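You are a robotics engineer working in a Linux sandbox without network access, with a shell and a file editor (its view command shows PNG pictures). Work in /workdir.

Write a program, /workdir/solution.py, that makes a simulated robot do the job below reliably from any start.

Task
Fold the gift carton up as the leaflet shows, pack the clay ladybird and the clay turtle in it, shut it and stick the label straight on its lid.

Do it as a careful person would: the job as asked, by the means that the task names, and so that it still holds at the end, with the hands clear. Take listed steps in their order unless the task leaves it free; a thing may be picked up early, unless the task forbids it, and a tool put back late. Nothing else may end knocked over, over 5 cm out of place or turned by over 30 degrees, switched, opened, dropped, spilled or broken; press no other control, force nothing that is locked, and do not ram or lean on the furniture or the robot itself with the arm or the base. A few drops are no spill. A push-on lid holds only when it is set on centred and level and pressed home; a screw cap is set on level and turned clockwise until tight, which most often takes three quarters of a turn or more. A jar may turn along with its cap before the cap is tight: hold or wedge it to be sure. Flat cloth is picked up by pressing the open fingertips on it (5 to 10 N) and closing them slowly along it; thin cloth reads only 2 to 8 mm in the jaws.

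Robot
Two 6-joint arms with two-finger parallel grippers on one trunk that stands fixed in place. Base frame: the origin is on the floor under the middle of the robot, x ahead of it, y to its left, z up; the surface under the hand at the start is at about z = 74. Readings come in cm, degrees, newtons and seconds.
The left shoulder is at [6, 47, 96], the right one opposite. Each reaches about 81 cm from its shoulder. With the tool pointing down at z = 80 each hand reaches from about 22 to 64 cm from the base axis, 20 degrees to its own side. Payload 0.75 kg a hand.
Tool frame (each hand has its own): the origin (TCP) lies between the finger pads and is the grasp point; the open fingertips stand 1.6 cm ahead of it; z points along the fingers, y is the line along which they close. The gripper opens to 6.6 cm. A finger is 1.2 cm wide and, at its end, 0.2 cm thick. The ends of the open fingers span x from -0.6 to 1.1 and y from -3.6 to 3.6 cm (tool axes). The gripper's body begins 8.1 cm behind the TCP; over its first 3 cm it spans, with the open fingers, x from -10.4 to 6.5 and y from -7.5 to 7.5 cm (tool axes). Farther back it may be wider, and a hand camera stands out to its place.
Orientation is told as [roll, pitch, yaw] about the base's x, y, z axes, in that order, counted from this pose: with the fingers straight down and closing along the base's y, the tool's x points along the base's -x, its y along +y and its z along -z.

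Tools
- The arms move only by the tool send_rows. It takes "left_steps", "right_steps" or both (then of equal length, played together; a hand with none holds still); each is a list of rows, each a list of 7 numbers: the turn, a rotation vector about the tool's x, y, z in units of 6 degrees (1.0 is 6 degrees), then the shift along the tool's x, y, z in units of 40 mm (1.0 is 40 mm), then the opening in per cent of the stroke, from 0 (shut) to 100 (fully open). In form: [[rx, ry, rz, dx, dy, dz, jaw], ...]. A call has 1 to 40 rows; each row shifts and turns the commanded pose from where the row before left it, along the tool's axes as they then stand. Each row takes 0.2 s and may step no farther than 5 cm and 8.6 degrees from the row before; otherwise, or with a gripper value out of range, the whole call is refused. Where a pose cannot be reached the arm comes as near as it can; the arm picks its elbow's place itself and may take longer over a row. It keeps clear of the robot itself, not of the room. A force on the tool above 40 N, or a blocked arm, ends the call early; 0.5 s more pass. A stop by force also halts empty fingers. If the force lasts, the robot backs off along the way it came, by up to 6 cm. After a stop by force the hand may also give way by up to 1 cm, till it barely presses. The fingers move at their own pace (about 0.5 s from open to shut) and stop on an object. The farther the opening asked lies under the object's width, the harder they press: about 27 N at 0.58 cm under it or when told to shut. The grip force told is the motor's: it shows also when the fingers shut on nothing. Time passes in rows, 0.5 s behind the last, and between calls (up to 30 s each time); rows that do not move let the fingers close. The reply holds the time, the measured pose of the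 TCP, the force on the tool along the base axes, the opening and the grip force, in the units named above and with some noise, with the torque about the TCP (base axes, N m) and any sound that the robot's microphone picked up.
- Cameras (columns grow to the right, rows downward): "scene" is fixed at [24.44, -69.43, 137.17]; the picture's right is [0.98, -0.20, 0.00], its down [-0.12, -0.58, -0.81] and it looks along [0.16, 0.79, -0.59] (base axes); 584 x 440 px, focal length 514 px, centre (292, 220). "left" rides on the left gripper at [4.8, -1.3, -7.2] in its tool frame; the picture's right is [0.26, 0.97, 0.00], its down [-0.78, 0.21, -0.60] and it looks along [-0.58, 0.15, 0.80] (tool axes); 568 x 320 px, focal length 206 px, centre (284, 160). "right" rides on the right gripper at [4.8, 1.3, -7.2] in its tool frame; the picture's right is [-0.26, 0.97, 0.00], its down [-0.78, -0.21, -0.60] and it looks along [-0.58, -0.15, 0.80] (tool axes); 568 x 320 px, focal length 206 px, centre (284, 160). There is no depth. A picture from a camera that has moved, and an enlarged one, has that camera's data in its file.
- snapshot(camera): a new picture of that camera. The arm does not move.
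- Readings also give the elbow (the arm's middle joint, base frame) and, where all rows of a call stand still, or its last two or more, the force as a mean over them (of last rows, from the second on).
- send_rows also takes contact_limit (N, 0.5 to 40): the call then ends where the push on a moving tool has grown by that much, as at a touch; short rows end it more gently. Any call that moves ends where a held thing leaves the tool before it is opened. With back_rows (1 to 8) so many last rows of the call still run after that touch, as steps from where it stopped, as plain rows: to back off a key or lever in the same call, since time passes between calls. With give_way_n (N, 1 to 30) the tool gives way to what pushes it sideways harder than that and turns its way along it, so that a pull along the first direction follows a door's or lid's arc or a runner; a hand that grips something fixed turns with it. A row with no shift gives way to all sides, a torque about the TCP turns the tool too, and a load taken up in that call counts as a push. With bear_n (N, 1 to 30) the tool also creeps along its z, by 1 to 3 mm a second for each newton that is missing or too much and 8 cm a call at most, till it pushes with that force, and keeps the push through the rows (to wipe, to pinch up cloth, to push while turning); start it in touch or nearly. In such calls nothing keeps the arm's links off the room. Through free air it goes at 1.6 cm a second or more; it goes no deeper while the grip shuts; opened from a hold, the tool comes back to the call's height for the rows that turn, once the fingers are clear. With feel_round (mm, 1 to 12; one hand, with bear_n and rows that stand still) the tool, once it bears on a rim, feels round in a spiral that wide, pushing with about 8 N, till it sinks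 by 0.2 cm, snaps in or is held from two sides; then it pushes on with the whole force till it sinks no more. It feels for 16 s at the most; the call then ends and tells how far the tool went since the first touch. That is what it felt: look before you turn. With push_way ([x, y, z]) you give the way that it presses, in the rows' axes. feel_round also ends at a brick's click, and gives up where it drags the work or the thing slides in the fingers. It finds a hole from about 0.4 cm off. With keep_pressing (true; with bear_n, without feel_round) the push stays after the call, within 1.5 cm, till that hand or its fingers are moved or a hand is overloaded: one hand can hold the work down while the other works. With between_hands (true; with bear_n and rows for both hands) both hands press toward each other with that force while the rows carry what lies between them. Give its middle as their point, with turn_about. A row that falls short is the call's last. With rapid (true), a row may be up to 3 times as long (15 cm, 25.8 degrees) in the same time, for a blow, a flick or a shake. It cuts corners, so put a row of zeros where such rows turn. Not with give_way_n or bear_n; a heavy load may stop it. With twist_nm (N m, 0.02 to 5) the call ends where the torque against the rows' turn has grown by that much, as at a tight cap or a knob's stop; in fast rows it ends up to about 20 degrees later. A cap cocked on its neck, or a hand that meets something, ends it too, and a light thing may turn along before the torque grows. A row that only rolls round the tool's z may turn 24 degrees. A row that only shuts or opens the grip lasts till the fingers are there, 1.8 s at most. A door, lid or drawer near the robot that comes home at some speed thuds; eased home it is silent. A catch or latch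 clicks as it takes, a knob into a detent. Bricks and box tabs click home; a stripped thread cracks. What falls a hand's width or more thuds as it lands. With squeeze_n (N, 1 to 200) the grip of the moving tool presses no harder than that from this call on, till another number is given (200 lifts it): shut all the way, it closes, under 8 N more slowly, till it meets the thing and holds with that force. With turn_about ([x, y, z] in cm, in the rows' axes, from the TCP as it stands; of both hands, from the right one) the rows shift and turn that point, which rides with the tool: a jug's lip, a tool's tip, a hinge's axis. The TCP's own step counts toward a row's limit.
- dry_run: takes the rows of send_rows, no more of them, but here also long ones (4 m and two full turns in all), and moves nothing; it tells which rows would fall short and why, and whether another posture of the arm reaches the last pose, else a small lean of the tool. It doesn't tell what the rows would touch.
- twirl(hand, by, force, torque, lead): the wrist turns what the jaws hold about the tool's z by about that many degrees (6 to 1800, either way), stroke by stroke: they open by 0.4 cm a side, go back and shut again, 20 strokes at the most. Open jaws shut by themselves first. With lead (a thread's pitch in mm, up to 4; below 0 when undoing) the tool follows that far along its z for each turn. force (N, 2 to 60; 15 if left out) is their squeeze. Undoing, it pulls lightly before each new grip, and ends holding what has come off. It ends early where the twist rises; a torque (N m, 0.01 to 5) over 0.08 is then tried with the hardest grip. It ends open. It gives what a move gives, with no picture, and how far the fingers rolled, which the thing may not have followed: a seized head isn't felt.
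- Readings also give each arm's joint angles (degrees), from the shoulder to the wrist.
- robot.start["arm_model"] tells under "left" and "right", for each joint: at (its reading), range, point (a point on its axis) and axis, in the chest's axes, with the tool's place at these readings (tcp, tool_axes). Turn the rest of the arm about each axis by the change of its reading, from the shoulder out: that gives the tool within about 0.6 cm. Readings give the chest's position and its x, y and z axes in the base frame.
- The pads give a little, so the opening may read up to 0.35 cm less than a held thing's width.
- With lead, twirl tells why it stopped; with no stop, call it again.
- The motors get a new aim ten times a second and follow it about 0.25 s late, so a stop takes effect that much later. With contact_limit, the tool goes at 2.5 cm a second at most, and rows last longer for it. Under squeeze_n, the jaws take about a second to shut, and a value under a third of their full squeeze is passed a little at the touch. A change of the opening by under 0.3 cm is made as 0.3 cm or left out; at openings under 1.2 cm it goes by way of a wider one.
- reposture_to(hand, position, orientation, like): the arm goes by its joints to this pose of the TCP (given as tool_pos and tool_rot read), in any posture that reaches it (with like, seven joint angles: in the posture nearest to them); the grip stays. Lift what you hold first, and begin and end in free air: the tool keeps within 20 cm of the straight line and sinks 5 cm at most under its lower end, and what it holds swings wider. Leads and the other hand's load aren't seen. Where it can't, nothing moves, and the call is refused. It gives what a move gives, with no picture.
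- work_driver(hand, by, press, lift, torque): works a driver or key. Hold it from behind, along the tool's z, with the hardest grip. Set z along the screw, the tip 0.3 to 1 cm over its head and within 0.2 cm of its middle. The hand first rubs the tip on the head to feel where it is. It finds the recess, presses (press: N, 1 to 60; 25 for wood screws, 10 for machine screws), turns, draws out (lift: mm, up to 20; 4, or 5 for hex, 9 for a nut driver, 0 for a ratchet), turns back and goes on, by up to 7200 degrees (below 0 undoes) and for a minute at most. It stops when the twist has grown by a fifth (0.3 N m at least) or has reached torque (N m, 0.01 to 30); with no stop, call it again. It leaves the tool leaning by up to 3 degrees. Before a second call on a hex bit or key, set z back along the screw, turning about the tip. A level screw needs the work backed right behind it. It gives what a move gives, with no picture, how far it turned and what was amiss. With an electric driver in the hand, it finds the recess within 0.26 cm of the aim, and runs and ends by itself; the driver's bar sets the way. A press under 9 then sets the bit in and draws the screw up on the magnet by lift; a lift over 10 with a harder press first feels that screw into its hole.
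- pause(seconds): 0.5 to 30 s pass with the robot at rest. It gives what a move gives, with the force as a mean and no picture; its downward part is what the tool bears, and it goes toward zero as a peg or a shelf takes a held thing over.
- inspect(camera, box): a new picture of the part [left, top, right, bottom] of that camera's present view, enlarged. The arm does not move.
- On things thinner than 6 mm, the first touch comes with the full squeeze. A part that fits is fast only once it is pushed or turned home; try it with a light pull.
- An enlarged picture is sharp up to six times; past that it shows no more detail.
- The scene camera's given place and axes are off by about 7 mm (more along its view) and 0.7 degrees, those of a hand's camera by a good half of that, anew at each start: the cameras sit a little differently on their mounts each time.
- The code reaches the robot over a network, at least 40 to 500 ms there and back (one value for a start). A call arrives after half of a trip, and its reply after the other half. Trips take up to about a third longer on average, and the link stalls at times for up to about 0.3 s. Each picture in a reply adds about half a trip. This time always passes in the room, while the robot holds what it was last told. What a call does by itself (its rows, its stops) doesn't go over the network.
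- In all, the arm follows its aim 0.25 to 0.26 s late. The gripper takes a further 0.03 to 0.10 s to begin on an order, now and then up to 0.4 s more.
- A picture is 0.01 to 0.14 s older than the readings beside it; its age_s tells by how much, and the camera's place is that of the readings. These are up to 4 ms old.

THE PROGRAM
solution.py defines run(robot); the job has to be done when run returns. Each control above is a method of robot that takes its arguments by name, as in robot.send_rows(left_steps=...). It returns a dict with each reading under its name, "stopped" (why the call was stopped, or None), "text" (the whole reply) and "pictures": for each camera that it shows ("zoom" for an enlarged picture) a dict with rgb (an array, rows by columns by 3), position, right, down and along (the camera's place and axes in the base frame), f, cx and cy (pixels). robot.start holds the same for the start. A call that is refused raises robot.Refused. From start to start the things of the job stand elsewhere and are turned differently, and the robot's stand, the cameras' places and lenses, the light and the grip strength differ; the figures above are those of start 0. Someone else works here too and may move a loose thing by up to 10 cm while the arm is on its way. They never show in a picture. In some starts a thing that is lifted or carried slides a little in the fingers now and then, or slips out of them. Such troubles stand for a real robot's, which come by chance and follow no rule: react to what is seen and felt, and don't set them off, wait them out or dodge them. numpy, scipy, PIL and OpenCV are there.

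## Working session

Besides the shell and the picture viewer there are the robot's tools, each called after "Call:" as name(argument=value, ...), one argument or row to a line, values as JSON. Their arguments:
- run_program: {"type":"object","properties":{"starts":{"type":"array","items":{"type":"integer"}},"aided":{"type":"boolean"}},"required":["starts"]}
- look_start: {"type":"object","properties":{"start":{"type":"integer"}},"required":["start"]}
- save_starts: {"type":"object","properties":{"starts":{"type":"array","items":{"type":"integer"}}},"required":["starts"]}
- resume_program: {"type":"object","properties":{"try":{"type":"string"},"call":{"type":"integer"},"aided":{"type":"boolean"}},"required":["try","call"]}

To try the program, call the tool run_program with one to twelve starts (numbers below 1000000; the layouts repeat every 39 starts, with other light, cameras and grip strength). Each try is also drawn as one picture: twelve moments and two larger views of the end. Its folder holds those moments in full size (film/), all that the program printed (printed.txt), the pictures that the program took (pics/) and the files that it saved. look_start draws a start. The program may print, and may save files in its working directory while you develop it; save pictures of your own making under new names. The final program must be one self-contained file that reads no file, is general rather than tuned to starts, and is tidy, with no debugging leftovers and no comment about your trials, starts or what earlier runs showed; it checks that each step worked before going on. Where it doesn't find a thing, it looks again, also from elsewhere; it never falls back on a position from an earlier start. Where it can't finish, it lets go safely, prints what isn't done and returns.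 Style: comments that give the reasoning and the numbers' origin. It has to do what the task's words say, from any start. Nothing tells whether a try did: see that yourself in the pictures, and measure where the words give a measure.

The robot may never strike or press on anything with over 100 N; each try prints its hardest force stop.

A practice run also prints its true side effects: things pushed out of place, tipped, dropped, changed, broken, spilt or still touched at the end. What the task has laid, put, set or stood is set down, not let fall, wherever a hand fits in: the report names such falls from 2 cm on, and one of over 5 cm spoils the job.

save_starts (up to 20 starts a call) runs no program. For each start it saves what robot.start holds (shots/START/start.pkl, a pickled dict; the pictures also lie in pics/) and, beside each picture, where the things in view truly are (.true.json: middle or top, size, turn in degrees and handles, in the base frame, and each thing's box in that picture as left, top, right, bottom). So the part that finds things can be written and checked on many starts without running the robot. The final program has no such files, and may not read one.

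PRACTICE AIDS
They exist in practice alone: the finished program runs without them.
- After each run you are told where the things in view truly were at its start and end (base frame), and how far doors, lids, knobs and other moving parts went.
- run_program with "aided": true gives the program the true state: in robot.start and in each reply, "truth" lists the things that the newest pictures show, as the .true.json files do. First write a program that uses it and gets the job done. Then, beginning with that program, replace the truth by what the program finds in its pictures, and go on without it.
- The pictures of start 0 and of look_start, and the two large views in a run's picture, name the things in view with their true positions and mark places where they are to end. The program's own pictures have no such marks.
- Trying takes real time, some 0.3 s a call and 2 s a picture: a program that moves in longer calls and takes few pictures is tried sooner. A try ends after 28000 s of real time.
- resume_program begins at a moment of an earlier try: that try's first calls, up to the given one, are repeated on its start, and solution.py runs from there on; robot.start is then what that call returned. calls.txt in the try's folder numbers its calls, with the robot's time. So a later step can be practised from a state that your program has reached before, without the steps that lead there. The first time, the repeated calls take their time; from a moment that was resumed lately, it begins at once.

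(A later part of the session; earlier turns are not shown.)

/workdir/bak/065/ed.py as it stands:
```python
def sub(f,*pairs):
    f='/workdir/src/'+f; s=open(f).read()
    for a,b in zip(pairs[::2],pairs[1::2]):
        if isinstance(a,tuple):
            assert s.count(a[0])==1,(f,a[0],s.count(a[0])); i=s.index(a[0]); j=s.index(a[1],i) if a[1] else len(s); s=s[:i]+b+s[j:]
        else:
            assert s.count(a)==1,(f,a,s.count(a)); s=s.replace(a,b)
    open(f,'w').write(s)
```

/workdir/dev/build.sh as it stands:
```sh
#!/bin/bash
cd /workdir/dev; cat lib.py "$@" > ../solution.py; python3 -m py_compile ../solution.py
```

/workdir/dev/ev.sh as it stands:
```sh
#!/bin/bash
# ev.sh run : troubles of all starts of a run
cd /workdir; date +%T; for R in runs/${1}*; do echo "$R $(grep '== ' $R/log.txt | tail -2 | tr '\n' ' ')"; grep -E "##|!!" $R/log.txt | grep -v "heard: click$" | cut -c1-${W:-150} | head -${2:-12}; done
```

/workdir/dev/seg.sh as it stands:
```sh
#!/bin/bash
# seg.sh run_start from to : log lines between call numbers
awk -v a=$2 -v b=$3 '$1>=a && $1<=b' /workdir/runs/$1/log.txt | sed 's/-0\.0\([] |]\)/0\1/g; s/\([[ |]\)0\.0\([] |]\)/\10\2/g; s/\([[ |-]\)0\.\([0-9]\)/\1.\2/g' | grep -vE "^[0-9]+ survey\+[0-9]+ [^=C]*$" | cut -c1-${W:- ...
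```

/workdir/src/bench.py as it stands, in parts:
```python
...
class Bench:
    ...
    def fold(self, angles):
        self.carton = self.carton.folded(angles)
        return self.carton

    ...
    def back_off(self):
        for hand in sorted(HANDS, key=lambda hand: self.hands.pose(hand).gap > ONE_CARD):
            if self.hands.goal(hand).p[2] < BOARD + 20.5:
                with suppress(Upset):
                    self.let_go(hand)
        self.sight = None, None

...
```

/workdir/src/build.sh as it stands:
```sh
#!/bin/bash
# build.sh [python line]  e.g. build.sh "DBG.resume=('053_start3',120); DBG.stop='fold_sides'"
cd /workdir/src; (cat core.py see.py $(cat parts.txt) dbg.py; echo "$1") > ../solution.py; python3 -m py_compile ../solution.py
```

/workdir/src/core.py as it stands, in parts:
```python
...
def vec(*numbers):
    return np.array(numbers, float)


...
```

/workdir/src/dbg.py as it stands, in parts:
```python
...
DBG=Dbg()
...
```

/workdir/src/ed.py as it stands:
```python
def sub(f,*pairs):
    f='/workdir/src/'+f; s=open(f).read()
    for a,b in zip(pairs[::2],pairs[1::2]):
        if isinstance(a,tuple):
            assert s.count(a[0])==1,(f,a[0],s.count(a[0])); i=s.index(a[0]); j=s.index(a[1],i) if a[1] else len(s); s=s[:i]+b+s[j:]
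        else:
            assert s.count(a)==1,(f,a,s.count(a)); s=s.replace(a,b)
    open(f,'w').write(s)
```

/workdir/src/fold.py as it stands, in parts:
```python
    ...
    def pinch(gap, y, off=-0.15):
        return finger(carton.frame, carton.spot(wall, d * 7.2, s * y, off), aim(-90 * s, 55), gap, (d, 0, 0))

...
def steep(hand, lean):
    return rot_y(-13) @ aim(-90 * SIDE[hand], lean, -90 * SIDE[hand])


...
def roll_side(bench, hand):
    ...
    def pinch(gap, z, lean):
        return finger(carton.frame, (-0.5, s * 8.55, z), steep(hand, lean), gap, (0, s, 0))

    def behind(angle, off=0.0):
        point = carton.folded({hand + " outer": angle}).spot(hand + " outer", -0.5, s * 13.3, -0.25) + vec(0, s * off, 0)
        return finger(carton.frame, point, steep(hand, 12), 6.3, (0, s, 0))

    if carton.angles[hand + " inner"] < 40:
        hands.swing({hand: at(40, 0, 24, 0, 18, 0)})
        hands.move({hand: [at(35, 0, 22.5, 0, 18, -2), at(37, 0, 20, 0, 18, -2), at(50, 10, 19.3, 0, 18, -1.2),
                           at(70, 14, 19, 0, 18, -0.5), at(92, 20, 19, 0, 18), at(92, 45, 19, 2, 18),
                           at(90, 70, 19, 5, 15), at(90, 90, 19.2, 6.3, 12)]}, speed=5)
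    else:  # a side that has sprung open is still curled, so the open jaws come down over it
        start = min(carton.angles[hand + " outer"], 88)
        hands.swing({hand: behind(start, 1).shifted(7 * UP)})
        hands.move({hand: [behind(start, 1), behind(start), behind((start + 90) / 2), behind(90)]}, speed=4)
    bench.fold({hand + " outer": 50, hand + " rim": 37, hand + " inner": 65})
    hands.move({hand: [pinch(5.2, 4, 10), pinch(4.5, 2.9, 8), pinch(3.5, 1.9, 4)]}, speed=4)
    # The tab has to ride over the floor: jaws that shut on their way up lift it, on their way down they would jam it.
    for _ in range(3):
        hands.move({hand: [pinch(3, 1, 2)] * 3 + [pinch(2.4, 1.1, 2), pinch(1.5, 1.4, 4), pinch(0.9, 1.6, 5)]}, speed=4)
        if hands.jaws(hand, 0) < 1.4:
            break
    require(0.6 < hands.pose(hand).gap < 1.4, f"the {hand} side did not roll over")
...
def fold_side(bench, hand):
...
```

Call:
run_program(
  starts=[2,5,6,7,10,15],
  aided=true,
)

```text
start 2: the program ran to its end; ended at 614 s after 239 calls; force stops 0; side effects: none; picture: runs/067_start2/film.png
truly, at the start (base frame, cm): gift carton middle [33.2, -2.0, 74.7], turned -90.0 degrees; clay ladybird middle [47.2, 24.2, 75.5], turned 162.0 degrees; gift carton inside top [33.6, -2.0, 74.9], turned -90.0 degrees; clay turtle middle [36.4, 30.0, 75.5], turned 124.0 degrees; label middle [43.5, -34.1, 82.1], turned -90.0 degrees; gift carton left inner wall middle [33.3, 15.7, 74.7], turned to -0.0 degrees (shut 90.0, open 0.0); gift carton left wall top middle [33.3, 12.5, 74.7], turned to -0.0 degrees (shut 90.0, open 0.0); gift carton right front ear middle [25.4, -12.1, 74.7], turned to -0.0 degrees (shut 90.0, open 0.0); gift carton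 front wall middle [25.4, -2.0, 74.7], turned to 0.0 degrees (shut 90.0, open 0.0); gift carton left outer wall middle [33.2, 9.3, 74.7], turned to 0.0 degrees (shut 90.0, open 0.0); gift carton right outer wall middle [33.1, -13.3, 74.7], turned to 0.0 degrees (shut 90.0, open 0.0); gift carton left front ear middle [25.5, 8.1, 74.7], turned to -0.0 degrees (shut 90.0, open 0.0); gift carton right wall top middle [33.1, -16.6, 74.7], turned to -0.0 degrees (shut 90.0, open 0.0); gift carton left back ear middle [40.9, 8.0, 74.7], turned to 0.0 degrees (shut 90.0, open 0.0); gift carton right inner wall middle [33.1, -19.8, 74.7], turned to -0.0 degrees (shut 90.0, open 0.0); gift carton right back ear middle [40.8, -12.2, 74.7], turned to 0.0 degrees (shut 90.0, open 0.0)
truly, at the end (base frame, cm): gift carton middle [37.2, -2.4, 74.7], turned -75.0 degrees; clay ladybird middle [50.5, 27.3, 75.5], turned 162.0 degrees; gift carton inside top [37.6, -2.3, 74.9], turned -75.0 degrees; clay turtle middle [40.7, 35.7, 75.5], turned 123.0 degrees; label middle [43.5, -34.1, 82.1], turned -90.0 degrees; gift carton tuck flap middle [45.4, -0.2, 92.3], turned to -0.0 degrees (shut 90.0, open 0.0); gift carton left lid wing middle [41.5, 8.4, 85.2], turned to 0.9 degrees (shut 90.0, open 0.0); gift carton right lid wing middle [46.4, -9.6, 85.2], turned to 1.0 degrees (shut 90.0, open 0.0); gift carton right inner wall middle [40.7, -15.1, 81.6], turned to 62.0 degrees (shut 90.0, open 0.0); gift carton right wall top middle [40.7, -15.2, 78.6], turned to -2.8 degrees (shut 90.0, open 0.0); gift carton lid middle [44.0, -0.6, 85.2], turned to -1.1 degrees (shut 90.0, open 0.0); gift carton right front ear middle [36.0, -11.2, 78.0], turned to 84.9 degrees (shut 90.0,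 open 0.0); gift carton right outer wall middle [40.0, -12.7, 76.6], turned to 38.3 degrees (shut 90.0, open 0.0); gift carton right back ear middle [42.5, -9.2, 77.9], turned to 90.1 degrees (shut 90.0, open 0.0); gift carton left back ear middle [38.3, 6.3, 77.9], turned to 87.1 degrees (shut 90.0, open 0.0); gift carton left front ear middle [31.8, 4.0, 78.0], turned to 99.5 degrees (shut 90.0, open 0.0)
truly, parts that move: gift carton left inner wall turns from 90 (shut) to 0 (open) degrees: -0 at the start, -0 to 0.1 on the way, 0 at the end; gift carton left wall top turns from 90 (shut) to 0 (open) degrees: -0 at the start, -0 to 0.1 on the way, -0 at the end; gift carton right front ear turns from 90 (shut) to 0 (open) degrees: -0 at the start, -0 to 172 on the way, 84.9 at the end; gift carton front wall turns from 90 (shut) to 0 (open) degrees: 0 at the start, 0 to 131.1 on the way, 76 at the end; gift carton left outer wall turns from 90 (shut) to 0 (open) degrees: 0 at the start, -0.5 to 2.2 on the way, 0.7 at the end; gift carton right outer wall turns from 90 (shut) to 0 (open) degrees: 0 at the start, -6.5 to 91.7 on the way, 38.3 at the end; gift carton left front ear turns from 90 (shut) to 0 (open) degrees: -0 at the start, -4.6 to 172 on the way, 99.5 at the end; gift carton right wall top turns from 90 (shut) to 0 (open) degrees: -0 at the start, -10 to 73.6 on the way, -2.8 at the end
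Stopped: the right side did not roll over. Not done: fold the right side wall, fold the left side wall, pack the ladybird, pack the turtle, bend the tuck flap and the left wing, bend the right wing, shut the lid, stick the label on, see that the label is straight.

start 5: the program ran to its end; ended at 579 s after 227 calls; force stops 0; side effects: none; picture: runs/067_start5/film.png
truly, at the start (base frame, cm): gift carton middle [29.0, 3.0, 74.7], turned -90.0 degrees; clay ladybird middle [38.1, 26.7, 75.5], turned -131.0 degrees; gift carton inside top [29.4, 3.0, 74.9], turned -90.0 degrees; clay turtle middle [49.6, 28.2, 75.5], turned 53.0 degrees; label middle [39.5, -29.0, 82.1], turned -90.0 degrees; gift carton left inner wall middle [29.0, 20.8, 74.7], turned to -0.0 degrees (shut 90.0, open 0.0); gift carton left wall top middle [29.0, 17.6, 74.7], turned to -0.0 degrees (shut 90.0, open 0.0); gift carton left back ear middle [36.7, 13.1, 74.7], turned to 0.0 degrees (shut 90.0, open 0.0); gift carton left outer wall middle [29.0, 14.3, 74.7], turned to 0.0 degrees (shut 90.0, open 0.0); gift carton right back ear middle [36.7, -7.1, 74.7], turned to 0.0 degrees (shut 90.0, open 0.0); gift carton right outer wall middle [29.0, -8.3, 74.7], turned to 0.0 degrees (shut 90.0, open 0.0); gift carton right wall top middle [29.0, -11.6, 74.7], turned to -0.0 degrees (shut 90.0, open 0.0); gift carton left lid wing middle [44.5, 12.3, 74.7], turned to 0.0 degrees (shut 90.0, open 0.0); gift carton right inner wall middle [29.0, -14.8, 74.7], turned to -0.0 degrees (shut 90.0, open 0.0); gift carton right lid wing middle [44.5, -6.3, 74.7], turned to 0.0 degrees (shut 90.0, open 0.0); gift carton left front ear middle [21.3, 13.1, 74.7], turned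 to -0.0 degrees (shut 90.0, open 0.0)
truly, at the end (base frame, cm): gift carton middle [35.2, 5.2, 74.8], turned -88.0 degrees; gift carton inside top [35.6, 5.2, 74.9], turned -88.0 degrees; clay turtle middle [49.5, 28.2, 75.5], turned 53.0 degrees; label middle [39.5, -29.0, 82.1], turned -90.0 degrees; gift carton left lid wing middle [39.9, 14.7, 85.4], turned to 1.2 degrees (shut 90.0, open 0.0); gift carton right lid wing middle [40.6, -4.0, 85.4], turned to 1.1 degrees (shut 90.0, open 0.0); gift carton tuck flap middle [40.5, 5.3, 92.7], turned to -0.0 degrees (shut 90.0, open 0.0); gift carton left wall top middle [35.0, 13.2, 80.6], turned to 94.9 degrees (shut 90.0, open 0.0); gift carton right wall top middle [35.5, -2.9, 80.6], turned to 92.5 degrees (shut 90.0, open 0.0); gift carton left outer wall middle [35.0, 13.5, 77.7], turned to 89.5 degrees (shut 90.0, open 0.0); gift carton lid middle [40.3, 5.3, 85.4], turned to -1.0 degrees (shut 90.0, open 0.0); gift carton right outer wall middle [35.5, -3.2, 77.7], turned to 89.5 degrees (shut 90.0, open 0.0); gift carton left inner wall middle [35.0, 12.8, 77.7], turned to 84.4 degrees (shut 90.0, open 0.0); gift carton right inner wall middle [35.5, -2.5, 77.8], turned to 86.8 degrees (shut 90.0, open 0.0); gift carton left front ear middle [32.2, 13.1, 77.6], turned to 89.4 degrees (shut 90.0, open 0.0); label feeder middle [44.1, -29.0, 78.3], turned -90.0 degrees
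truly, parts that move: gift carton left inner wall turns from 90 (shut) to 0 (open) degrees: -0 at the start, -0.8 to 109.8 on the way, 84.4 at the end; gift carton left wall top turns from 90 (shut) to 0 (open) degrees: -0 at the start, -1.2 to 98.7 on the way, 94.9 at the end; gift carton left back ear turns from 90 (shut) to 0 (open) degrees: 0 at the start, -2.2 to 172 on the way, 89.4 at the end; gift carton left outer wall turns from 90 (shut) to 0 (open) degrees: 0 at the start, -4.3 to 90.5 on the way, 89.5 at the end; gift carton right back ear turns from 90 (shut) to 0 (open) degrees: 0 at the start, 0 to 172 on the way, 89.4 at the end; gift carton right outer wall turns from 90 (shut) to 0 (open) degrees: 0 at the start, -4.9 to 90.6 on the way, 89.5 at the end; gift carton right wall top turns from 90 (shut) to 0 (open) degrees: -0 at the start, -0 to 94.9 on the way, 92.5 at the end; gift carton left lid wing turns from 90 (shut) to 0 (open) degrees: 0 at the start, -3.4 to 1.3 on the way, 1.2 at the end
Stopped: debug stop. Not done: pack the ladybird, pack the turtle, bend the tuck flap and the left wing, bend the right wing, shut the lid, stick the label on, see that the label is straight.

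start 6: the program ran to its end; ended at 622 s after 243 calls; force stops 1, the hardest at 40 N; side effects: none; picture: runs/067_start6/film.png
truly, at the start (base frame, cm): gift carton middle [33.3, 1.5, 74.7], turned -91.0 degrees; clay ladybird middle [50.2, 31.4, 75.5], turned 91.0 degrees; gift carton inside top [33.7, 1.5, 74.9], turned -91.0 degrees; clay turtle middle [44.6, 20.6, 75.5], turned 161.0 degrees; label middle [43.6, -30.6, 82.1], turned -91.0 degrees; gift carton left inner wall middle [33.5, 19.3, 74.7], turned to -0.0 degrees (shut 90.0, open 0.0); gift carton left wall top middle [33.5, 16.1, 74.7], turned to -0.0 degrees (shut 90.0, open 0.0); gift carton left back ear middle [41.1, 11.6, 74.7], turned to 0.0 degrees (shut 90.0, open 0.0); gift carton left outer wall middle [33.4, 12.8, 74.7], turned to 0.0 degrees (shut 90.0, open 0.0); gift carton right front ear middle [25.5, -8.5, 74.7], turned to -0.0 degrees (shut 90.0, open 0.0); gift carton left lid wing middle [48.9, 10.7, 74.7], turned to 0.0 degrees (shut 90.0, open 0.0); gift carton right outer wall middle [33.2, -9.8, 74.7], turned to 0.0 degrees (shut 90.0, open 0.0); gift carton right wall top middle [33.2, -13.0, 74.7], turned to -0.0 degrees (shut 90.0, open 0.0); gift carton front wall middle [25.5, 1.6, 74.7], turned to 0.0 degrees (shut 90.0, open 0.0); gift carton right inner wall middle [33.2, -16.2, 74.7], turned to -0.0 degrees (shut 90.0, open 0.0); gift carton right back ear middle [40.9, -8.6, 74.7], turned to 0.0 degrees (shut 90.0, open 0.0)
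truly, at the end (base frame, cm): gift carton middle [36.8, 4.8, 74.7], turned -85.0 degrees; clay ladybird middle [50.2, 31.4, 75.5], turned 91.0 degrees; gift carton inside top [37.2, 4.8, 74.9], turned -85.0 degrees; clay turtle middle [40.0, 39.3, 75.5], turned -163.0 degrees; label middle [43.6, -30.6, 82.1], turned -91.0 degrees; gift carton tuck flap middle [45.4, 5.5, 92.3], turned to -0.3 degrees (shut 90.0, open 0.0); gift carton left lid wing middle [43.0, 14.7, 85.2], turned to 1.2 degrees (shut 90.0, open 0.0); gift carton right lid wing middle [44.7, -3.9, 85.2], turned to 0.8 degrees (shut 90.0, open 0.0); gift carton right inner wall middle [37.8, -6.0, 82.1], turned to 79.7 degrees (shut 90.0, open 0.0); gift carton lid middle [43.9, 5.4, 85.2], turned to -0.6 degrees (shut 90.0, open 0.0); gift carton right front ear middle [34.4, -3.3, 77.8], turned to 95.4 degrees (shut 90.0, open 0.0); gift carton right outer wall middle [37.8, -5.4, 77.0], turned to 50.7 degrees (shut 90.0, open 0.0); gift carton left front ear middle [33.0, 12.1, 77.8], turned to 97.7 degrees (shut 90.0, open 0.0); gift carton left back ear middle [39.5, 13.3, 77.9], turned to 83.4 degrees (shut 90.0, open 0.0); gift carton right back ear middle [40.9, -2.9, 77.9], turned to 88.5 degrees (shut 90.0, open 0.0); gift carton left inner wall middle [35.2, 22.5, 74.9], turned to 0.0 degrees (shut 90.0, open 0.0)
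truly, parts that move: gift carton left inner wall turns from 90 (shut) to 0 (open) degrees: -0 at the start, -0 to -0 on the way, 0 at the end; gift carton left wall top turns from 90 (shut) to 0 (open) degrees: -0 at the start, -0 to -0 on the way, 0 at the end; gift carton left back ear turns from 90 (shut) to 0 (open) degrees: 0 at the start, -1.3 to 172 on the way, 83.4 at the end; gift carton left outer wall turns from 90 (shut) to 0 (open) degrees: 0 at the start, -1.3 to 2.8 on the way, 0.9 at the end; gift carton right front ear turns from 90 (shut) to 0 (open) degrees: -0 at the start, -1.3 to 172 on the way, 95.4 at the end; gift carton left lid wing turns from 90 (shut) to 0 (open) degrees: 0 at the start, -4.5 to 2 on the way, 1.2 at the end; gift carton right outer wall turns from 90 (shut) to 0 (open) degrees: 0 at the start, -4.4 to 90.7 on the way, 50.7 at the end; gift carton right wall top turns from 90 (shut) to 0 (open) degrees: -0 at the start, -17 to 91.3 on the way, -3.1 at the end
Stopped: the right side did not roll over. Not done: fold the right side wall, fold the left side wall, pack the ladybird, pack the turtle, bend the tuck flap and the left wing, bend the right wing, shut the lid, stick the label on, see that the label is straight.

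start 7: the program ran to its end; ended at 677 s after 260 calls; force stops 0; side effects: none; picture: runs/067_start7/film.png
truly, at the start (base frame, cm): gift carton middle [34.0, -2.0, 74.7], turned -90.0 degrees; clay ladybird middle [55.7, 30.5, 75.5], turned -11.0 degrees; gift carton inside top [34.4, -2.0, 74.9], turned -90.0 degrees; clay turtle middle [42.9, 20.2, 75.5], turned 55.0 degrees; label middle [44.5, -34.0, 82.1], turned -90.0 degrees; gift carton right front ear middle [26.3, -12.1, 74.7], turned to -0.0 degrees (shut 90.0, open 0.0); gift carton left inner wall middle [34.0, 15.8, 74.7], turned to -0.0 degrees (shut 90.0, open 0.0); gift carton left wall top middle [34.0, 12.6, 74.7], turned to -0.0 degrees (shut 90.0, open 0.0); gift carton front wall middle [26.2, -2.0, 74.7], turned to 0.0 degrees (shut 90.0, open 0.0); gift carton right outer wall middle [34.0, -13.3, 74.7], turned to 0.0 degrees (shut 90.0, open 0.0); gift carton left outer wall middle [34.0, 9.3, 74.7], turned to 0.0 degrees (shut 90.0, open 0.0); gift carton right wall top middle [34.0, -16.6, 74.7], turned to -0.0 degrees (shut 90.0, open 0.0); gift carton left front ear middle [26.3, 8.1, 74.7], turned to -0.0 degrees (shut 90.0, open 0.0); gift carton right inner wall middle [34.0, -19.8, 74.7], turned to -0.0 degrees (shut 90.0, open 0.0); gift carton left back ear middle [41.7, 8.1, 74.7], turned to 0.0 degrees (shut 90.0, open 0.0); gift carton right back ear middle [41.7, -12.1, 74.7], turned to 0.0 degrees (shut 90.0, open 0.0)
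truly, at the end (base frame, cm): gift carton middle [34.7, 1.5, 74.7], turned -88.0 degrees; clay ladybird middle [55.7, 30.5, 75.5], turned -11.0 degrees; gift carton inside top [35.1, 1.5, 74.9], turned -88.0 degrees; clay turtle middle [40.6, 36.5, 75.5], turned 56.0 degrees; label middle [44.5, -34.0, 82.1], turned -90.0 degrees; gift carton tuck flap middle [39.5, 1.7, 92.7], turned to -0.0 degrees (shut 90.0, open 0.0); gift carton right lid wing middle [39.8, -7.6, 85.4], turned to 0.7 degrees (shut 90.0, open 0.0); gift carton left lid wing middle [39.1, 11.0, 85.4], turned to 1.3 degrees (shut 90.0, open 0.0); gift carton right wall top middle [35.0, -6.5, 80.6], turned to 93.5 degrees (shut 90.0, open 0.0); gift carton left inner wall middle [34.1, 15.7, 78.8], turned to 85.6 degrees (shut 90.0, open 0.0); gift carton lid middle [39.5, 1.7, 85.4], turned to -0.7 degrees (shut 90.0, open 0.0); gift carton right outer wall middle [35.0, -6.8, 77.7], turned to 89.5 degrees (shut 90.0, open 0.0); gift carton right inner wall middle [35.0, -6.1, 77.7], turned to 85.8 degrees (shut 90.0, open 0.0); gift carton left front ear middle [31.5, 9.4, 77.6], turned to 89.8 degrees (shut 90.0, open 0.0); gift carton left wall top middle [34.1, 16.0, 75.9], turned to 5.8 degrees (shut 90.0, open 0.0); gift carton left back ear middle [37.1, 9.3, 77.5], turned to 98.2 degrees (shut 90.0, open 0.0)
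truly, parts that move: gift carton right front ear turns from 90 (shut) to 0 (open) degrees: -0 at the start, -1.2 to 172 on the way, 89.4 at the end; gift carton left inner wall turns from 90 (shut) to 0 (open) degrees: -0 at the start, -0 to 153.2 on the way, 85.6 at the end; gift carton left wall top turns from 90 (shut) to 0 (open) degrees: -0 at the start, -41.7 to 98.7 on the way, 5.8 at the end; gift carton front wall turns from 90 (shut) to 0 (open) degrees: 0 at the start, 0 to 137.9 on the way, 88.5 at the end; gift carton right outer wall turns from 90 (shut) to 0 (open) degrees: 0 at the start, -4.8 to 90.3 on the way, 89.5 at the end; gift carton left outer wall turns from 90 (shut) to 0 (open) degrees: 0 at the start, -1.4 to 90.4 on the way, 32 at the end; gift carton right wall top turns from 90 (shut) to 0 (open) degrees: -0 at the start, -0 to 95.7 on the way, 93.5 at the end; gift carton left front ear turns from 90 (shut) to 0 (open) degrees: -0 at the start, -4.3 to 172 on the way, 89.8 at the end
Stopped: the left side did not roll over. Not done: fold the left side wall, pack the ladybird, pack the turtle, bend the tuck flap and the left wing, bend the right wing, shut the lid, stick the label on, see that the label is straight.

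start 10: the program ran to its end; ended at 677 s after 243 calls; force stops 0; side effects: none; picture: runs/067_start10/film.png
truly, at the start (base frame, cm): gift carton middle [28.4, 1.7, 74.7], turned -90.0 degrees; clay ladybird middle [43.5, 30.1, 75.5], turned 177.0 degrees; gift carton inside top [28.8, 1.7, 74.9], turned -90.0 degrees; clay turtle middle [35.8, 29.7, 75.5], turned 96.0 degrees; label middle [39.2, -30.3, 82.1], turned -90.0 degrees; gift carton right back ear middle [36.2, -8.4, 74.7], turned to 0.0 degrees (shut 90.0, open 0.0); gift carton right outer wall middle [28.5, -9.6, 74.7], turned to 0.0 degrees (shut 90.0, open 0.0); gift carton right wall top middle [28.5, -12.9, 74.7], turned to -0.0 degrees (shut 90.0, open 0.0); gift carton right inner wall middle [28.6, -16.1, 74.7], turned to -0.0 degrees (shut 90.0, open 0.0); gift carton right lid wing middle [44.0, -7.6, 74.7], turned to 0.0 degrees (shut 90.0, open 0.0); gift carton back wall middle [36.3, 1.7, 74.7], turned to -0.0 degrees (shut 90.0, open 0.0); blue craft board middle [35.9, 1.7, 74.3], turned -90.0 degrees; gift carton right front ear middle [20.8, -8.5, 74.7], turned to -0.0 degrees (shut 90.0, open 0.0); gift carton lid middle [44.0, 1.8, 74.7], turned to -0.0 degrees (shut 90.0, open 0.0); gift carton front wall middle [20.6, 1.6, 74.7], turned to 0.0 degrees (shut 90.0, open 0.0); label feeder middle [43.8, -30.2, 78.3], turned -90.0 degrees
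truly, at the end (base frame, cm): gift carton middle [38.2, 5.9, 74.7], turned -87.0 degrees; clay ladybird middle [50.8, 31.2, 75.5], turned 177.0 degrees; gift carton inside top [38.6, 5.9, 74.9], turned -87.0 degrees; clay turtle middle [41.0, 39.4, 75.5], turned 96.0 degrees; label middle [39.2, -30.3, 82.1], turned -90.0 degrees; gift carton tuck flap middle [46.8, 6.3, 92.3], turned to -0.2 degrees (shut 90.0, open 0.0); gift carton left lid wing middle [44.8, 15.5, 85.2], turned to 1.3 degrees (shut 90.0, open 0.0); gift carton right lid wing middle [45.6, -3.2, 85.2], turned to 1.0 degrees (shut 90.0, open 0.0); gift carton right inner wall middle [38.7, -4.9, 82.0], turned to 80.6 degrees (shut 90.0, open 0.0); gift carton right wall top middle [38.7, -6.5, 79.5], turned to -1.8 degrees (shut 90.0, open 0.0); gift carton lid middle [45.2, 6.2, 85.2], turned to -1.1 degrees (shut 90.0, open 0.0); gift carton right front ear middle [35.4, -2.4, 77.8], turned to 87.8 degrees (shut 90.0, open 0.0); gift carton left front ear middle [34.7, 13.5, 77.8], turned to 95.9 degrees (shut 90.0, open 0.0); gift carton right outer wall middle [38.6, -4.4, 77.0], turned to 50.0 degrees (shut 90.0, open 0.0); gift carton left back ear middle [41.2, 14.3, 77.9], turned to 82.2 degrees (shut 90.0, open 0.0); gift carton right back ear middle [41.9, -2.0, 77.9], turned to 89.0 degrees (shut 90.0, open 0.0)
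truly, parts that move: gift carton right back ear turns from 90 (shut) to 0 (open) degrees: 0 at the start, -2 to 172 on the way, 89 at the end; gift carton right outer wall turns from 90 (shut) to 0 (open) degrees: 0 at the start, -4.7 to 91.5 on the way, 50 at the end; gift carton right wall top turns from 90 (shut) to 0 (open) degrees: -0 at the start, -13 to 90.4 on the way, -1.8 at the end; gift carton right inner wall turns from 90 (shut) to 0 (open) degrees: -0 at the start, -0 to 134.4 on the way, 80.6 at the end; gift carton right lid wing turns from 90 (shut) to 0 (open) degrees: 0 at the start, -0.5 to 3.4 on the way, 1 at the end; gift carton back wall turns from 90 (shut) to 0 (open) degrees: -0 at the start, -0 to 136.6 on the way, 78.6 at the end; gift carton right front ear turns from 90 (shut) to 0 (open) degrees: -0 at the start, -1.3 to 172 on the way, 87.8 at the end; gift carton lid turns from 90 (shut) to 0 (open) degrees: -0 at the start, -5.8 to 0.9 on the way, -1.1 at the end
Stopped: the right side did not roll over. Not done: fold the right side wall, fold the left side wall, pack the ladybird, pack the turtle, bend the tuck flap and the left wing, bend the right wing, shut the lid, stick the label on, see that the label is straight.

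start 15: the program ran to its end; ended at 571 s after 224 calls; force stops 0; side effects: none; picture: runs/067_start15/film.png
truly, at the start (base frame, cm): gift carton middle [28.8, -5.2, 74.7], turned -90.0 degrees; clay ladybird middle [31.1, 19.8, 75.5], turned 59.0 degrees; gift carton inside top [29.2, -5.2, 74.9], turned -90.0 degrees; clay turtle middle [49.0, 25.5, 75.5], turned 128.0 degrees; label middle [39.4, -37.2, 82.1], turned -90.0 degrees; label feeder middle [44.0, -37.1, 78.3], turned -90.0 degrees; gift carton left inner wall middle [28.8, 12.6, 74.7], turned to -0.0 degrees (shut 90.0, open 0.0); gift carton right lid wing middle [44.4, -14.5, 74.7], turned to 0.0 degrees (shut 90.0, open 0.0); gift carton right back ear middle [36.5, -15.3, 74.7], turned to 0.0 degrees (shut 90.0, open 0.0); gift carton left wall top middle [28.8, 9.4, 74.7], turned to -0.0 degrees (shut 90.0, open 0.0); gift carton right inner wall middle [28.9, -23.0, 74.7], turned to -0.0 degrees (shut 90.0, open 0.0); gift carton left outer wall middle [28.8, 6.1, 74.7], turned to 0.0 degrees (shut 90.0, open 0.0); gift carton right wall top middle [28.8, -19.8, 74.7], turned to -0.0 degrees (shut 90.0, open 0.0); gift carton left back ear middle [36.5, 5.0, 74.7], turned to 0.0 degrees (shut 90.0, open 0.0); gift carton right outer wall middle [28.8, -16.5, 74.7], turned to 0.0 degrees (shut 90.0, open 0.0); gift carton left front ear middle [21.1, 4.9, 74.7], turned to -0.0 degrees (shut 90.0, open 0.0)
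truly, at the end (base frame, cm): gift carton middle [35.4, 1.0, 74.8], turned -87.0 degrees; gift carton inside top [35.8, 1.0, 74.9], turned -87.0 degrees; clay turtle middle [48.9, 25.5, 75.5], turned 128.0 degrees; label middle [39.4, -37.1, 82.1], turned -90.0 degrees; gift carton left lid wing middle [39.9, 10.5, 85.4], turned to 1.3 degrees (shut 90.0, open 0.0); gift carton right lid wing middle [40.8, -8.2, 85.4], turned to 1.3 degrees (shut 90.0, open 0.0); gift carton tuck flap middle [40.5, 1.2, 92.7], turned to -0.0 degrees (shut 90.0, open 0.0); gift carton right wall top middle [35.8, -7.1, 80.6], turned to 93.0 degrees (shut 90.0, open 0.0); gift carton left wall top middle [35.0, 9.0, 80.6], turned to 95.0 degrees (shut 90.0, open 0.0); gift carton right outer wall middle [35.8, -7.4, 77.7], turned to 89.5 degrees (shut 90.0, open 0.0); gift carton lid middle [40.4, 1.2, 85.4], turned to -0.4 degrees (shut 90.0, open 0.0); gift carton left outer wall middle [35.0, 9.3, 77.7], turned to 89.5 degrees (shut 90.0, open 0.0); gift carton right inner wall middle [35.7, -6.7, 77.7], turned to 86.3 degrees (shut 90.0, open 0.0); gift carton left inner wall middle [35.0, 8.6, 77.7], turned to 84.3 degrees (shut 90.0, open 0.0); gift carton left back ear middle [37.8, 9.1, 77.6], turned to 89.4 degrees (shut 90.0, open 0.0); gift carton left front ear middle [32.2, 8.8, 77.6], turned to 89.4 degrees (shut 90.0, open 0.0)
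truly, parts that move: gift carton left inner wall turns from 90 (shut) to 0 (open) degrees: -0 at the start, -0 to 110 on the way, 84.3 at the end; gift carton right lid wing turns from 90 (shut) to 0 (open) degrees: 0 at the start, -1.2 to 1.6 on the way, 1.3 at the end; gift carton right back ear turns from 90 (shut) to 0 (open) degrees: 0 at the start, 0 to 172 on the way, 89.4 at the end; gift carton left wall top turns from 90 (shut) to 0 (open) degrees: -0 at the start, -0 to 98.8 on the way, 95 at the end; gift carton right inner wall turns from 90 (shut) to 0 (open) degrees: -0 at the start, -0 to 110.2 on the way, 86.3 at the end; gift carton left outer wall turns from 90 (shut) to 0 (open) degrees: 0 at the start, -1 to 90.6 on the way, 89.5 at the end; gift carton right wall top turns from 90 (shut) to 0 (open) degrees: -0 at the start, -0 to 95.4 on the way, 93 at the end; gift carton left back ear turns from 90 (shut) to 0 (open) degrees: 0 at the start, -2.4 to 172 on the way, 89.4 at the end
Stopped: debug stop. Not done: pack the ladybird, pack the turtle, bend the tuck flap and the left wing, bend the right wing, shut the lid, stick the label on, see that the label is straight.
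```

```bash
cd /workdir; W=110 dev/ev.sh 067 8; for s in 2 10 7 5; do echo "=== $s"; n=$(grep 'FAULT latch' runs/067_start$s/log.txt | awk '{print $1}'); W=150 dev/seg.sh 067_start$s $n $((n+28)) | grep -E 'roll_side|latch_side|press_rim\+6|fit|##|!!'; done
```

```text
03:10:17
runs/067_start10 151 == STEP fold_side right t=421 02:51:28 243 == END t=677 02:57:45 
173 ## FAULT latch
179 ## Upset fold_side+20 the right side's tab did not click home
198 ## Upset roll_side+31 the right side did not roll over
218 ## Upset roll_side+31 the right side did not roll over
239 ## Upset roll_side+31 the right side did not roll over
241 ## Failed attempt+8 the right side did not roll over
runs/067_start15 224 == STEP pack ladybird t=571 02:55:59 224 == END t=571 02:55:59 
192 ## FAULT latch
198 ## Upset fold_side+20 the left side's tab did not click home
224 ## Failed run+4 debug stop
runs/067_start2 154 == STEP fold_side right t=385 02:50:11 239 == END t=614 02:55:46 
176 ## FAULT latch
182 ## Upset fold_side+20 the right side's tab did not click home
201 ## Upset roll_side+31 the right side did not roll over
218 ## Upset roll_side+31 the right side did not roll over
235 ## Upset roll_side+31 the right side did not roll over
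237 ## Failed attempt+8 the right side did not roll over
runs/067_start5 227 == STEP pack ladybird t=579 02:55:41 227 == END t=579 02:55:41 
193 ## FAULT latch
199 ## Upset fold_side+20 the left side's tab did not click home
227 ## Failed run+4 debug stop
runs/067_start6 142 == STEP fold_side right t=370 02:50:20 243 == END t=622 02:56:27 
164 ## FAULT latch
170 ## Upset fold_side+20 the right side's tab did not click home
197 ## Upset fold_side+20 the right side's tab did not click home
212 !! stopped in row 8 (right hand): the force on the tool passed its limit at 40 N (the readings are from af
213 !! REFUSED reposture_to it found no way there; nothing moved
214 !! REFUSED reposture_to it found no way there; nothing moved
214 ## Upset roll_side+28 stopped in row 8 (right hand): the force on the tool passed its limit at 40 N (the r
239 ## Upset roll_side+31 the right side did not roll over
runs/067_start7 177 == STEP fold_side left t=450 02:52:14 260 == END t=677 02:58:06 
194 ## FAULT latch
200 ## Upset fold_side+20 the left side's tab did not click home
219 ## Upset roll_side+31 the left side did not roll over
239 ## Upset roll_side+31 the left side did not roll over
256 ## Upset roll_side+31 the left side did not roll over
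258 ## Failed attempt+8 the left side did not roll over
=== 2
176 roll_side+29 r[-.5 -8.2 1.4|.1 -.1 -.3|g0.92]  C[34.4 -.3 74.9 -4.0 1.0]
176 ## FAULT latch
177 latch_side+3 r[-2.4 -11.3 9.6|-.1 -.1 -.2|g6.05] lbe=87 low=1 rfe=87 riw=59 row=50 rwt=39 C[35.1 -.7 74.8 2.0 0]
182 >> fit .3s 36.2 .5 3.9 moved .1 -.1 4.9 err .19 .76 .85 mis .012 front 79/78 back 81/79 ro 50/50 ri 60/59
182 ## Upset fold_side+20 the right side's tab did not click home
185 >> fit .2s 36.3 .4 4.1 moved .1 -.1 .2 err .29 .70 1.05 mis .010 front 78/78 back 82/79 ro 50/50 ri 60/59
193 roll_side+22 r[-.6 -9.7 11.5|0 0 0|g6.35] bw=87
194 roll_side+23 r[-.7 -5.7 5.7|0 -.3 -.1|g6.39] riw=54 row=83 rwt=31
195 roll_side+25 r[-.7 -6.1 3.2|-.3 .7 1.2|g4.99] rfe=98 riw=123 row=81 rwt=-10 C[36.4 .2 74.7 5.0 0]
196 roll_side+28 r[-.7 -6.3 3.2|-.3 1.8 1.6|g4.97] rfe=86 row=78 rwt=-7
197 roll_side+29 r[-.7 -6.3 3.2|-.3 1.8 1.6|g4.97] 
198 roll_side+28 r[-.7 -6.4 3.1|-.3 1.7 1.4|g4.92] 
199 roll_side+29 r[-.7 -6.4 3.1|-.3 1.7 1.4|g4.92] 
200 roll_side+28 r[-.7 -6.3 3.0|-.3 1.8 1.3|g4.90] fw=80 row=79
201 roll_side+29 r[-.7 -6.3 3.0|-.3 1.8 1.3|g4.88] 
201 ## Upset roll_side+31 the right side did not roll over
=== 10
173 roll_side+29 r[-.5 -8.0 1.5|0 .1 -.2|g0.90] 
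173 ## FAULT latch
174 latch_side+3 r[-2.4 -11.1 9.8|0 .2 0|g6.08] lbe=86 rfe=87 riw=60 row=50 rwt=48 C[35.7 3.0 74.8 4.0 0]
179 >> fit .2s 35.7 3.5 5.0 moved -.1 -.1 5.6 err -.51 .16 .02 mis .013 front 86/83 back 81/79 ro 51/50 ri 62/60
179 ## Upset fold_side+20 the right side's tab did not click home
182 >> fit .2s 35.7 3.4 5.0 moved .1 0 0 err -.45 .12 .02 mis .012 front 85/83 back 81/79 ro 51/50 ri 62/60
190 roll_side+22 r[-.8 -9.6 11.4|-.1 -.1 -.1|g6.55] 
191 roll_side+23 r[-.6 -5.7 5.7|.1 -.2 -.1|g6.40] row=83 rwt=35
192 roll_side+25 r[-.7 -5.8 3.9|-.2 1.0 1.9|g5.07] rfe=103 riw=129 rwt=-13 C[36.6 3.8 74.7 7.0 0]
193 roll_side+28 r[-.7 -6.1 3.7|-.3 1.9 2.1|g4.95] rbe=89 rfe=88 row=80 rwt=-8
194 roll_side+29 r[-.7 -6.1 3.7|-.3 1.9 2.1|g4.95] 
195 roll_side+28 r[-.9 -6.6 2.9|-.6 1.5 1.3|g4.80] fw=86 row=82 C[36.3 3.2 74.7 8.0 0]
196 roll_side+29 r[-.9 -6.6 2.9|-.6 1.5 1.3|g4.80] 
197 roll_side+28 r[-1.1 -6.7 2.2|-.8 1.3 .6|g4.52] lbe=86 row=85 rwt=-2 C[36.1 2.9 74.7 8.0 0]
198 roll_side+29 r[-1.2 -6.8 2.2|-.8 1.3 .6|g4.52] 
198 ## Upset roll_side+31 the right side did not roll over
=== 7
194 roll_side+29 l[-.5 8.0 1.7|0 -.1 0|g0.92] 
194 ## FAULT latch
195 latch_side+3 l[-2.3 11.3 9.9|-.1 0 .1|g6.02] liw=60 low=51 lwt=54 C[35.2 .6 74.9 3.0 1.0]
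200 >> fit .1s 35.1 .7 3.0 moved -.3 .3 .5 err -.16 .23 .00 mis .014 lo 50/51 li 60/60
200 ## Upset fold_side+20 the left side's tab did not click home
203 >> fit .1s 35.1 .8 3.2 moved 0 .0 .2 err -.16 .26 .25 mis .014 lo 50/51 li 60/60
211 roll_side+22 l[-.8 9.6 11.6|-.2 0 .1|g6.30] 
212 roll_side+23 l[-.7 6.0 5.6|-.1 .6 -.2|g6.39] lbe=100 lfe=101 liw=76 low=84 lwt=15
213 roll_side+25 l[-.6 6.5 3.1|-.1 -.3 1.1|g5.15] fw=90 lbe=105 lfe=106 liw=130 low=82 lwt=-11 C[35.4 .8 74.7 3.0 0]
214 roll_side+28 l[-.6 6.6 3.1|0 -1.5 1.5|g5.11] lbe=89 lfe=89 liw=133 low=80 lwt=-14
215 roll_side+29 l[-.6 6.6 3.1|0 -1.5 1.5|g5.11] 
216 roll_side+28 l[-.9 6.9 2.5|-.3 -1.2 .9|g5.00] liw=129 lwt=-9 C[35.0 1.1 74.7 2.0 0]
217 roll_side+29 l[-.9 6.9 2.5|-.3 -1.2 .9|g5.00] 
218 roll_side+28 l[-1.2 7.2 2.0|-.6 -1.0 .4|g4.89]  C[34.6 1.4 74.7 2.0 0]
219 roll_side+29 l[-1.2 7.2 2.0|-.6 -.9 .4|g4.89] 
219 ## Upset roll_side+31 the left side did not roll over
=== 5
193 roll_side+29 l[-.6 8.0 1.5|-.1 -.1 -.2|g0.87] 
193 ## FAULT latch
194 latch_side+3 l[-2.3 11.2 9.7|-.1 0 -.1|g6.03] liw=61 low=51 lwt=52 riw=88 rwt=92 C[35.0 5.5 75.2 2.0 3.0]
199 >> fit .1s 35.0 5.2 2.0 moved -.8 .2 -.1 err -.24 .09 .00 mis .013 lo 50/50 li 60/60
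199 ## Upset fold_side+20 the left side's tab did not click home
202 >> fit .1s 35.0 5.2 2.0 moved 0 .0 0 err -.21 .12 .00 mis .013 lo 50/50 li 60/60
209 roll_side+22 l[-.6 9.6 11.5|0 .0 0|g6.30] 
210 roll_side+23 l[-.6 5.7 5.8|.1 .3 0|g6.30] lbe=101 lfe=101 low=85 lwt=48 rwt=92
211 roll_side+25 l[-.5 6.8 2.1|.1 0 0|g3.52] lbe=92 lfe=92 liw=78 low=88 lwt=71
212 roll_side+28 l[-.6 7.9 1.5|-.1 -.2 -.2|g0.94] lbe=90 lfe=90 liw=110 low=90 riw=86 rwt=95
213 roll_side+29 l[-.7 8.0 1.4|-.2 -.1 -.2|g0.92] 
214 latch_side+3 l[-.7 8.0 1.4|-.3 .1 -.1|g0.85] liw=105 lwt=75
215 latch_side+4 l[-.7 8.0 1.4|-.2 .1 -.1|g0.92] 
216 latch_side+5 l[-.2 8.0 .8|0 .0 .1|g0.92] liw=101 lwt=79 C[35.2 5.1 74.7 1.0 0]
217 latch_side+6 l[-.2 7.8 .6|0 -.2 0|g2.02] 
218 latch_side+7 l[-2.1 8.3 8.3|0 .1 -.1|g4.03]  C[35.2 5.2 74.9 1.0 1.0]
```

```bash
cd /workdir/src; cat > /tmp/e3.py <<'EOF'
from ed import sub
sub('fold.py','-0.5, s * 13.3, -0.25) + vec(0, s * off, 0)','-0.5, s * 13.6, -0.25) + vec(0, s * off, 0)',
'steep(hand, 12), 6.3, (0, s, 0))','steep(hand, 14), 4.6, (0, s, 0))',
'behind((start + 90) / 2), behind(90)]}, speed=4)','behind((start + 90) / 2), behind(93), pinch(4.6, 4.4, 12)]}, speed=4)')
EOF
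PYTHONPATH=.:$PYTHONPATH python3 /tmp/e3.py; cat > /tmp/x.py <<'EOF'
_S=int(re.search(r'start(\d+)',os.getcwd())[1]) if 'start' in os.getcwd() else 0
_h='left' if _S%2 else 'right'
DBG.resume=('067','fold_side '+_h)
def exp(bench):
    bench.fold({_h+' outer':50,_h+' rim':37,_h+' inner':65})
    if _h=='right': bench.fold({'left back ear':85})
    for i in range(2):
        try:
            fold_side(bench,_h); return
        except Upset: bench.back_off()
DBG.exp=exp
EOF
./build.sh "$(cat /tmp/x.py)"
```

```text
(no output)
```

Call:
resume_program(
  try="067_start2",
  call=182,
  aided=true,
)

```text
start 2: the program ran to its end; ended at 581 s after 59 calls; force stops 0; side effects: none; picture: runs/068_start2/film.png
truly, at the start (base frame, cm): gift carton middle [33.2, -2.0, 74.7], turned -90.0 degrees; clay ladybird middle [47.2, 24.2, 75.5], turned 162.0 degrees; gift carton inside top [33.6, -2.0, 74.9], turned -90.0 degrees; clay turtle middle [36.4, 30.0, 75.5], turned 124.0 degrees; label middle [43.5, -34.1, 82.1], turned -90.0 degrees; gift carton left inner wall middle [33.3, 15.7, 74.7], turned to -0.0 degrees (shut 90.0, open 0.0); gift carton left wall top middle [33.3, 12.5, 74.7], turned to -0.0 degrees (shut 90.0, open 0.0); gift carton right front ear middle [25.4, -12.1, 74.7], turned to -0.0 degrees (shut 90.0, open 0.0); gift carton front wall middle [25.4, -2.0, 74.7], turned to 0.0 degrees (shut 90.0, open 0.0); gift carton left outer wall middle [33.2, 9.3, 74.7], turned to 0.0 degrees (shut 90.0, open 0.0); gift carton right outer wall middle [33.1, -13.3, 74.7], turned to 0.0 degrees (shut 90.0, open 0.0); gift carton left front ear middle [25.5, 8.1, 74.7], turned to -0.0 degrees (shut 90.0, open 0.0); gift carton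 right wall top middle [33.1, -16.6, 74.7], turned to -0.0 degrees (shut 90.0, open 0.0); gift carton left back ear middle [40.9, 8.0, 74.7], turned to 0.0 degrees (shut 90.0, open 0.0); gift carton right inner wall middle [33.1, -19.8, 74.7], turned to -0.0 degrees (shut 90.0, open 0.0); gift carton right back ear middle [40.8, -12.2, 74.7], turned to 0.0 degrees (shut 90.0, open 0.0)
truly, at the end (base frame, cm): gift carton middle [36.8, 0.5, 74.7], turned -82.0 degrees; clay ladybird middle [50.5, 27.3, 75.5], turned 162.0 degrees; gift carton inside top [37.1, 0.5, 74.9], turned -82.0 degrees; clay turtle middle [40.7, 35.7, 75.5], turned 123.0 degrees; label middle [43.5, -34.1, 82.1], turned -90.0 degrees; gift carton left lid wing middle [42.0, 10.7, 85.2], turned to 0.9 degrees (shut 90.0, open 0.0); gift carton right lid wing middle [44.7, -7.8, 85.2], turned to 1.0 degrees (shut 90.0, open 0.0); gift carton right inner wall middle [38.1, -9.0, 81.0], turned to 69.7 degrees (shut 90.0, open 0.0); gift carton tuck flap middle [44.7, 1.6, 92.4], turned to -0.2 degrees (shut 90.0, open 0.0); gift carton right wall top middle [38.5, -11.6, 79.6], turned to 39.3 degrees (shut 90.0, open 0.0); gift carton lid middle [43.4, 1.4, 85.2], turned to -0.6 degrees (shut 90.0, open 0.0); gift carton right front ear middle [34.5, -8.1, 77.9], turned to 85.3 degrees (shut 90.0, open 0.0); gift carton left back ear middle [38.8, 8.9, 77.9], turned to 89.0 degrees (shut 90.0, open 0.0); gift carton right outer wall middle [38.2, -9.7, 77.0], turned to 49.0 degrees (shut 90.0, open 0.0); gift carton left inner wall middle [34.2, 18.1, 74.9], turned to 0.1 degrees (shut 90.0, open 0.0); gift carton left front ear middle [32.2, 7.5, 77.9], turned to 100.8 degrees (shut 90.0,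 open 0.0)
truly, parts that move: gift carton left inner wall turns from 90 (shut) to 0 (open) degrees: -0 at the start, -0 to 0.1 on the way, 0.1 at the end; gift carton left wall top turns from 90 (shut) to 0 (open) degrees: -0 at the start, -0 to 0.1 on the way, 0.1 at the end; gift carton right front ear turns from 90 (shut) to 0 (open) degrees: -0 at the start, -0 to 172 on the way, 85.3 at the end; gift carton front wall turns from 90 (shut) to 0 (open) degrees: 0 at the start, 0 to 131.1 on the way, 77.7 at the end; gift carton left outer wall turns from 90 (shut) to 0 (open) degrees: 0 at the start, -0.5 to 2.2 on the way, 0.7 at the end; gift carton right outer wall turns from 90 (shut) to 0 (open) degrees: 0 at the start, -6.5 to 91.7 on the way, 49 at the end; gift carton left front ear turns from 90 (shut) to 0 (open) degrees: -0 at the start, -4.6 to 172 on the way, 100.8 at the end; gift carton right wall top turns from 90 (shut) to 0 (open) degrees: -0 at the start, -0 to 73.6 on the way, 39.3 at the end
Done.
```

Call:
resume_program(
  try="067_start7",
  call=200,
  aided=true,
)

```text
start 7: the program ran to its end; ended at 576 s after 28 calls; force stops 0; side effects: none; picture: runs/069_start7/film.png
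truly, at the start (base frame, cm): gift carton middle [34.0, -2.0, 74.7], turned -90.0 degrees; clay ladybird middle [55.7, 30.5, 75.5], turned -11.0 degrees; gift carton inside top [34.4, -2.0, 74.9], turned -90.0 degrees; clay turtle middle [42.9, 20.2, 75.5], turned 55.0 degrees; label middle [44.5, -34.0, 82.1], turned -90.0 degrees; gift carton right front ear middle [26.3, -12.1, 74.7], turned to -0.0 degrees (shut 90.0, open 0.0); gift carton left inner wall middle [34.0, 15.8, 74.7], turned to -0.0 degrees (shut 90.0, open 0.0); gift carton left wall top middle [34.0, 12.6, 74.7], turned to -0.0 degrees (shut 90.0, open 0.0); gift carton front wall middle [26.2, -2.0, 74.7], turned to 0.0 degrees (shut 90.0, open 0.0); gift carton right outer wall middle [34.0, -13.3, 74.7], turned to 0.0 degrees (shut 90.0, open 0.0); gift carton left outer wall middle [34.0, 9.3, 74.7], turned to 0.0 degrees (shut 90.0, open 0.0); gift carton right wall top middle [34.0, -16.6, 74.7], turned to -0.0 degrees (shut 90.0, open 0.0); gift carton left front ear middle [26.3, 8.1, 74.7], turned to -0.0 degrees (shut 90.0, open 0.0); gift carton right inner wall middle [34.0, -19.8, 74.7], turned to -0.0 degrees (shut 90.0, open 0.0); gift carton left back ear middle [41.7, 8.1, 74.7], turned to 0.0 degrees (shut 90.0, open 0.0); gift carton right back ear middle [41.7, -12.1, 74.7], turned to 0.0 degrees (shut 90.0, open 0.0)
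truly, at the end (base frame, cm): gift carton middle [35.4, 0.7, 74.8], turned -87.0 degrees; clay ladybird middle [55.7, 30.5, 75.5], turned -11.0 degrees; gift carton inside top [35.8, 0.7, 74.9], turned -87.0 degrees; clay turtle middle [40.6, 36.5, 75.5], turned 56.0 degrees; label middle [44.5, -34.0, 82.1], turned -90.0 degrees; gift carton left lid wing middle [39.9, 10.3, 85.4], turned to 1.3 degrees (shut 90.0, open 0.0); gift carton right lid wing middle [41.0, -8.4, 85.4], turned to 0.7 degrees (shut 90.0, open 0.0); gift carton tuck flap middle [40.7, 1.0, 92.7], turned to -0.0 degrees (shut 90.0, open 0.0); gift carton right wall top middle [35.8, -7.4, 80.6], turned to 92.8 degrees (shut 90.0, open 0.0); gift carton left wall top middle [34.9, 8.7, 80.6], turned to 95.0 degrees (shut 90.0, open 0.0); gift carton right outer wall middle [35.8, -7.7, 77.7], turned to 89.5 degrees (shut 90.0, open 0.0); gift carton left outer wall middle [34.9, 9.0, 77.7], turned to 89.5 degrees (shut 90.0, open 0.0); gift carton lid middle [40.5, 0.9, 85.4], turned to -0.9 degrees (shut 90.0, open 0.0); gift carton right inner wall middle [35.8, -7.0, 77.8], turned to 86.5 degrees (shut 90.0, open 0.0); gift carton right front ear middle [33.0, -7.5, 77.6], turned to 89.4 degrees (shut 90.0, open 0.0); gift carton left inner wall middle [35.0, 8.3, 77.7], turned to 84.3 degrees (shut 90.0, open 0.0)
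truly, parts that move: gift carton right front ear turns from 90 (shut) to 0 (open) degrees: -0 at the start, -1.2 to 172 on the way, 89.4 at the end; gift carton left inner wall turns from 90 (shut) to 0 (open) degrees: -0 at the start, -0 to 109.1 on the way, 84.3 at the end; gift carton left wall top turns from 90 (shut) to 0 (open) degrees: -0 at the start, -0 to 98.7 on the way, 95 at the end; gift carton front wall turns from 90 (shut) to 0 (open) degrees: 0 at the start, 0 to 137.9 on the way, 89.2 at the end; gift carton right outer wall turns from 90 (shut) to 0 (open) degrees: 0 at the start, -4.8 to 90.3 on the way, 89.5 at the end; gift carton left outer wall turns from 90 (shut) to 0 (open) degrees: 0 at the start, -1.4 to 90.4 on the way, 89.5 at the end; gift carton right wall top turns from 90 (shut) to 0 (open) degrees: -0 at the start, -0 to 95.4 on the way, 92.8 at the end; gift carton left front ear turns from 90 (shut) to 0 (open) degrees: -0 at the start, -4.3 to 172 on the way, 89.4 at the end
Done.
```

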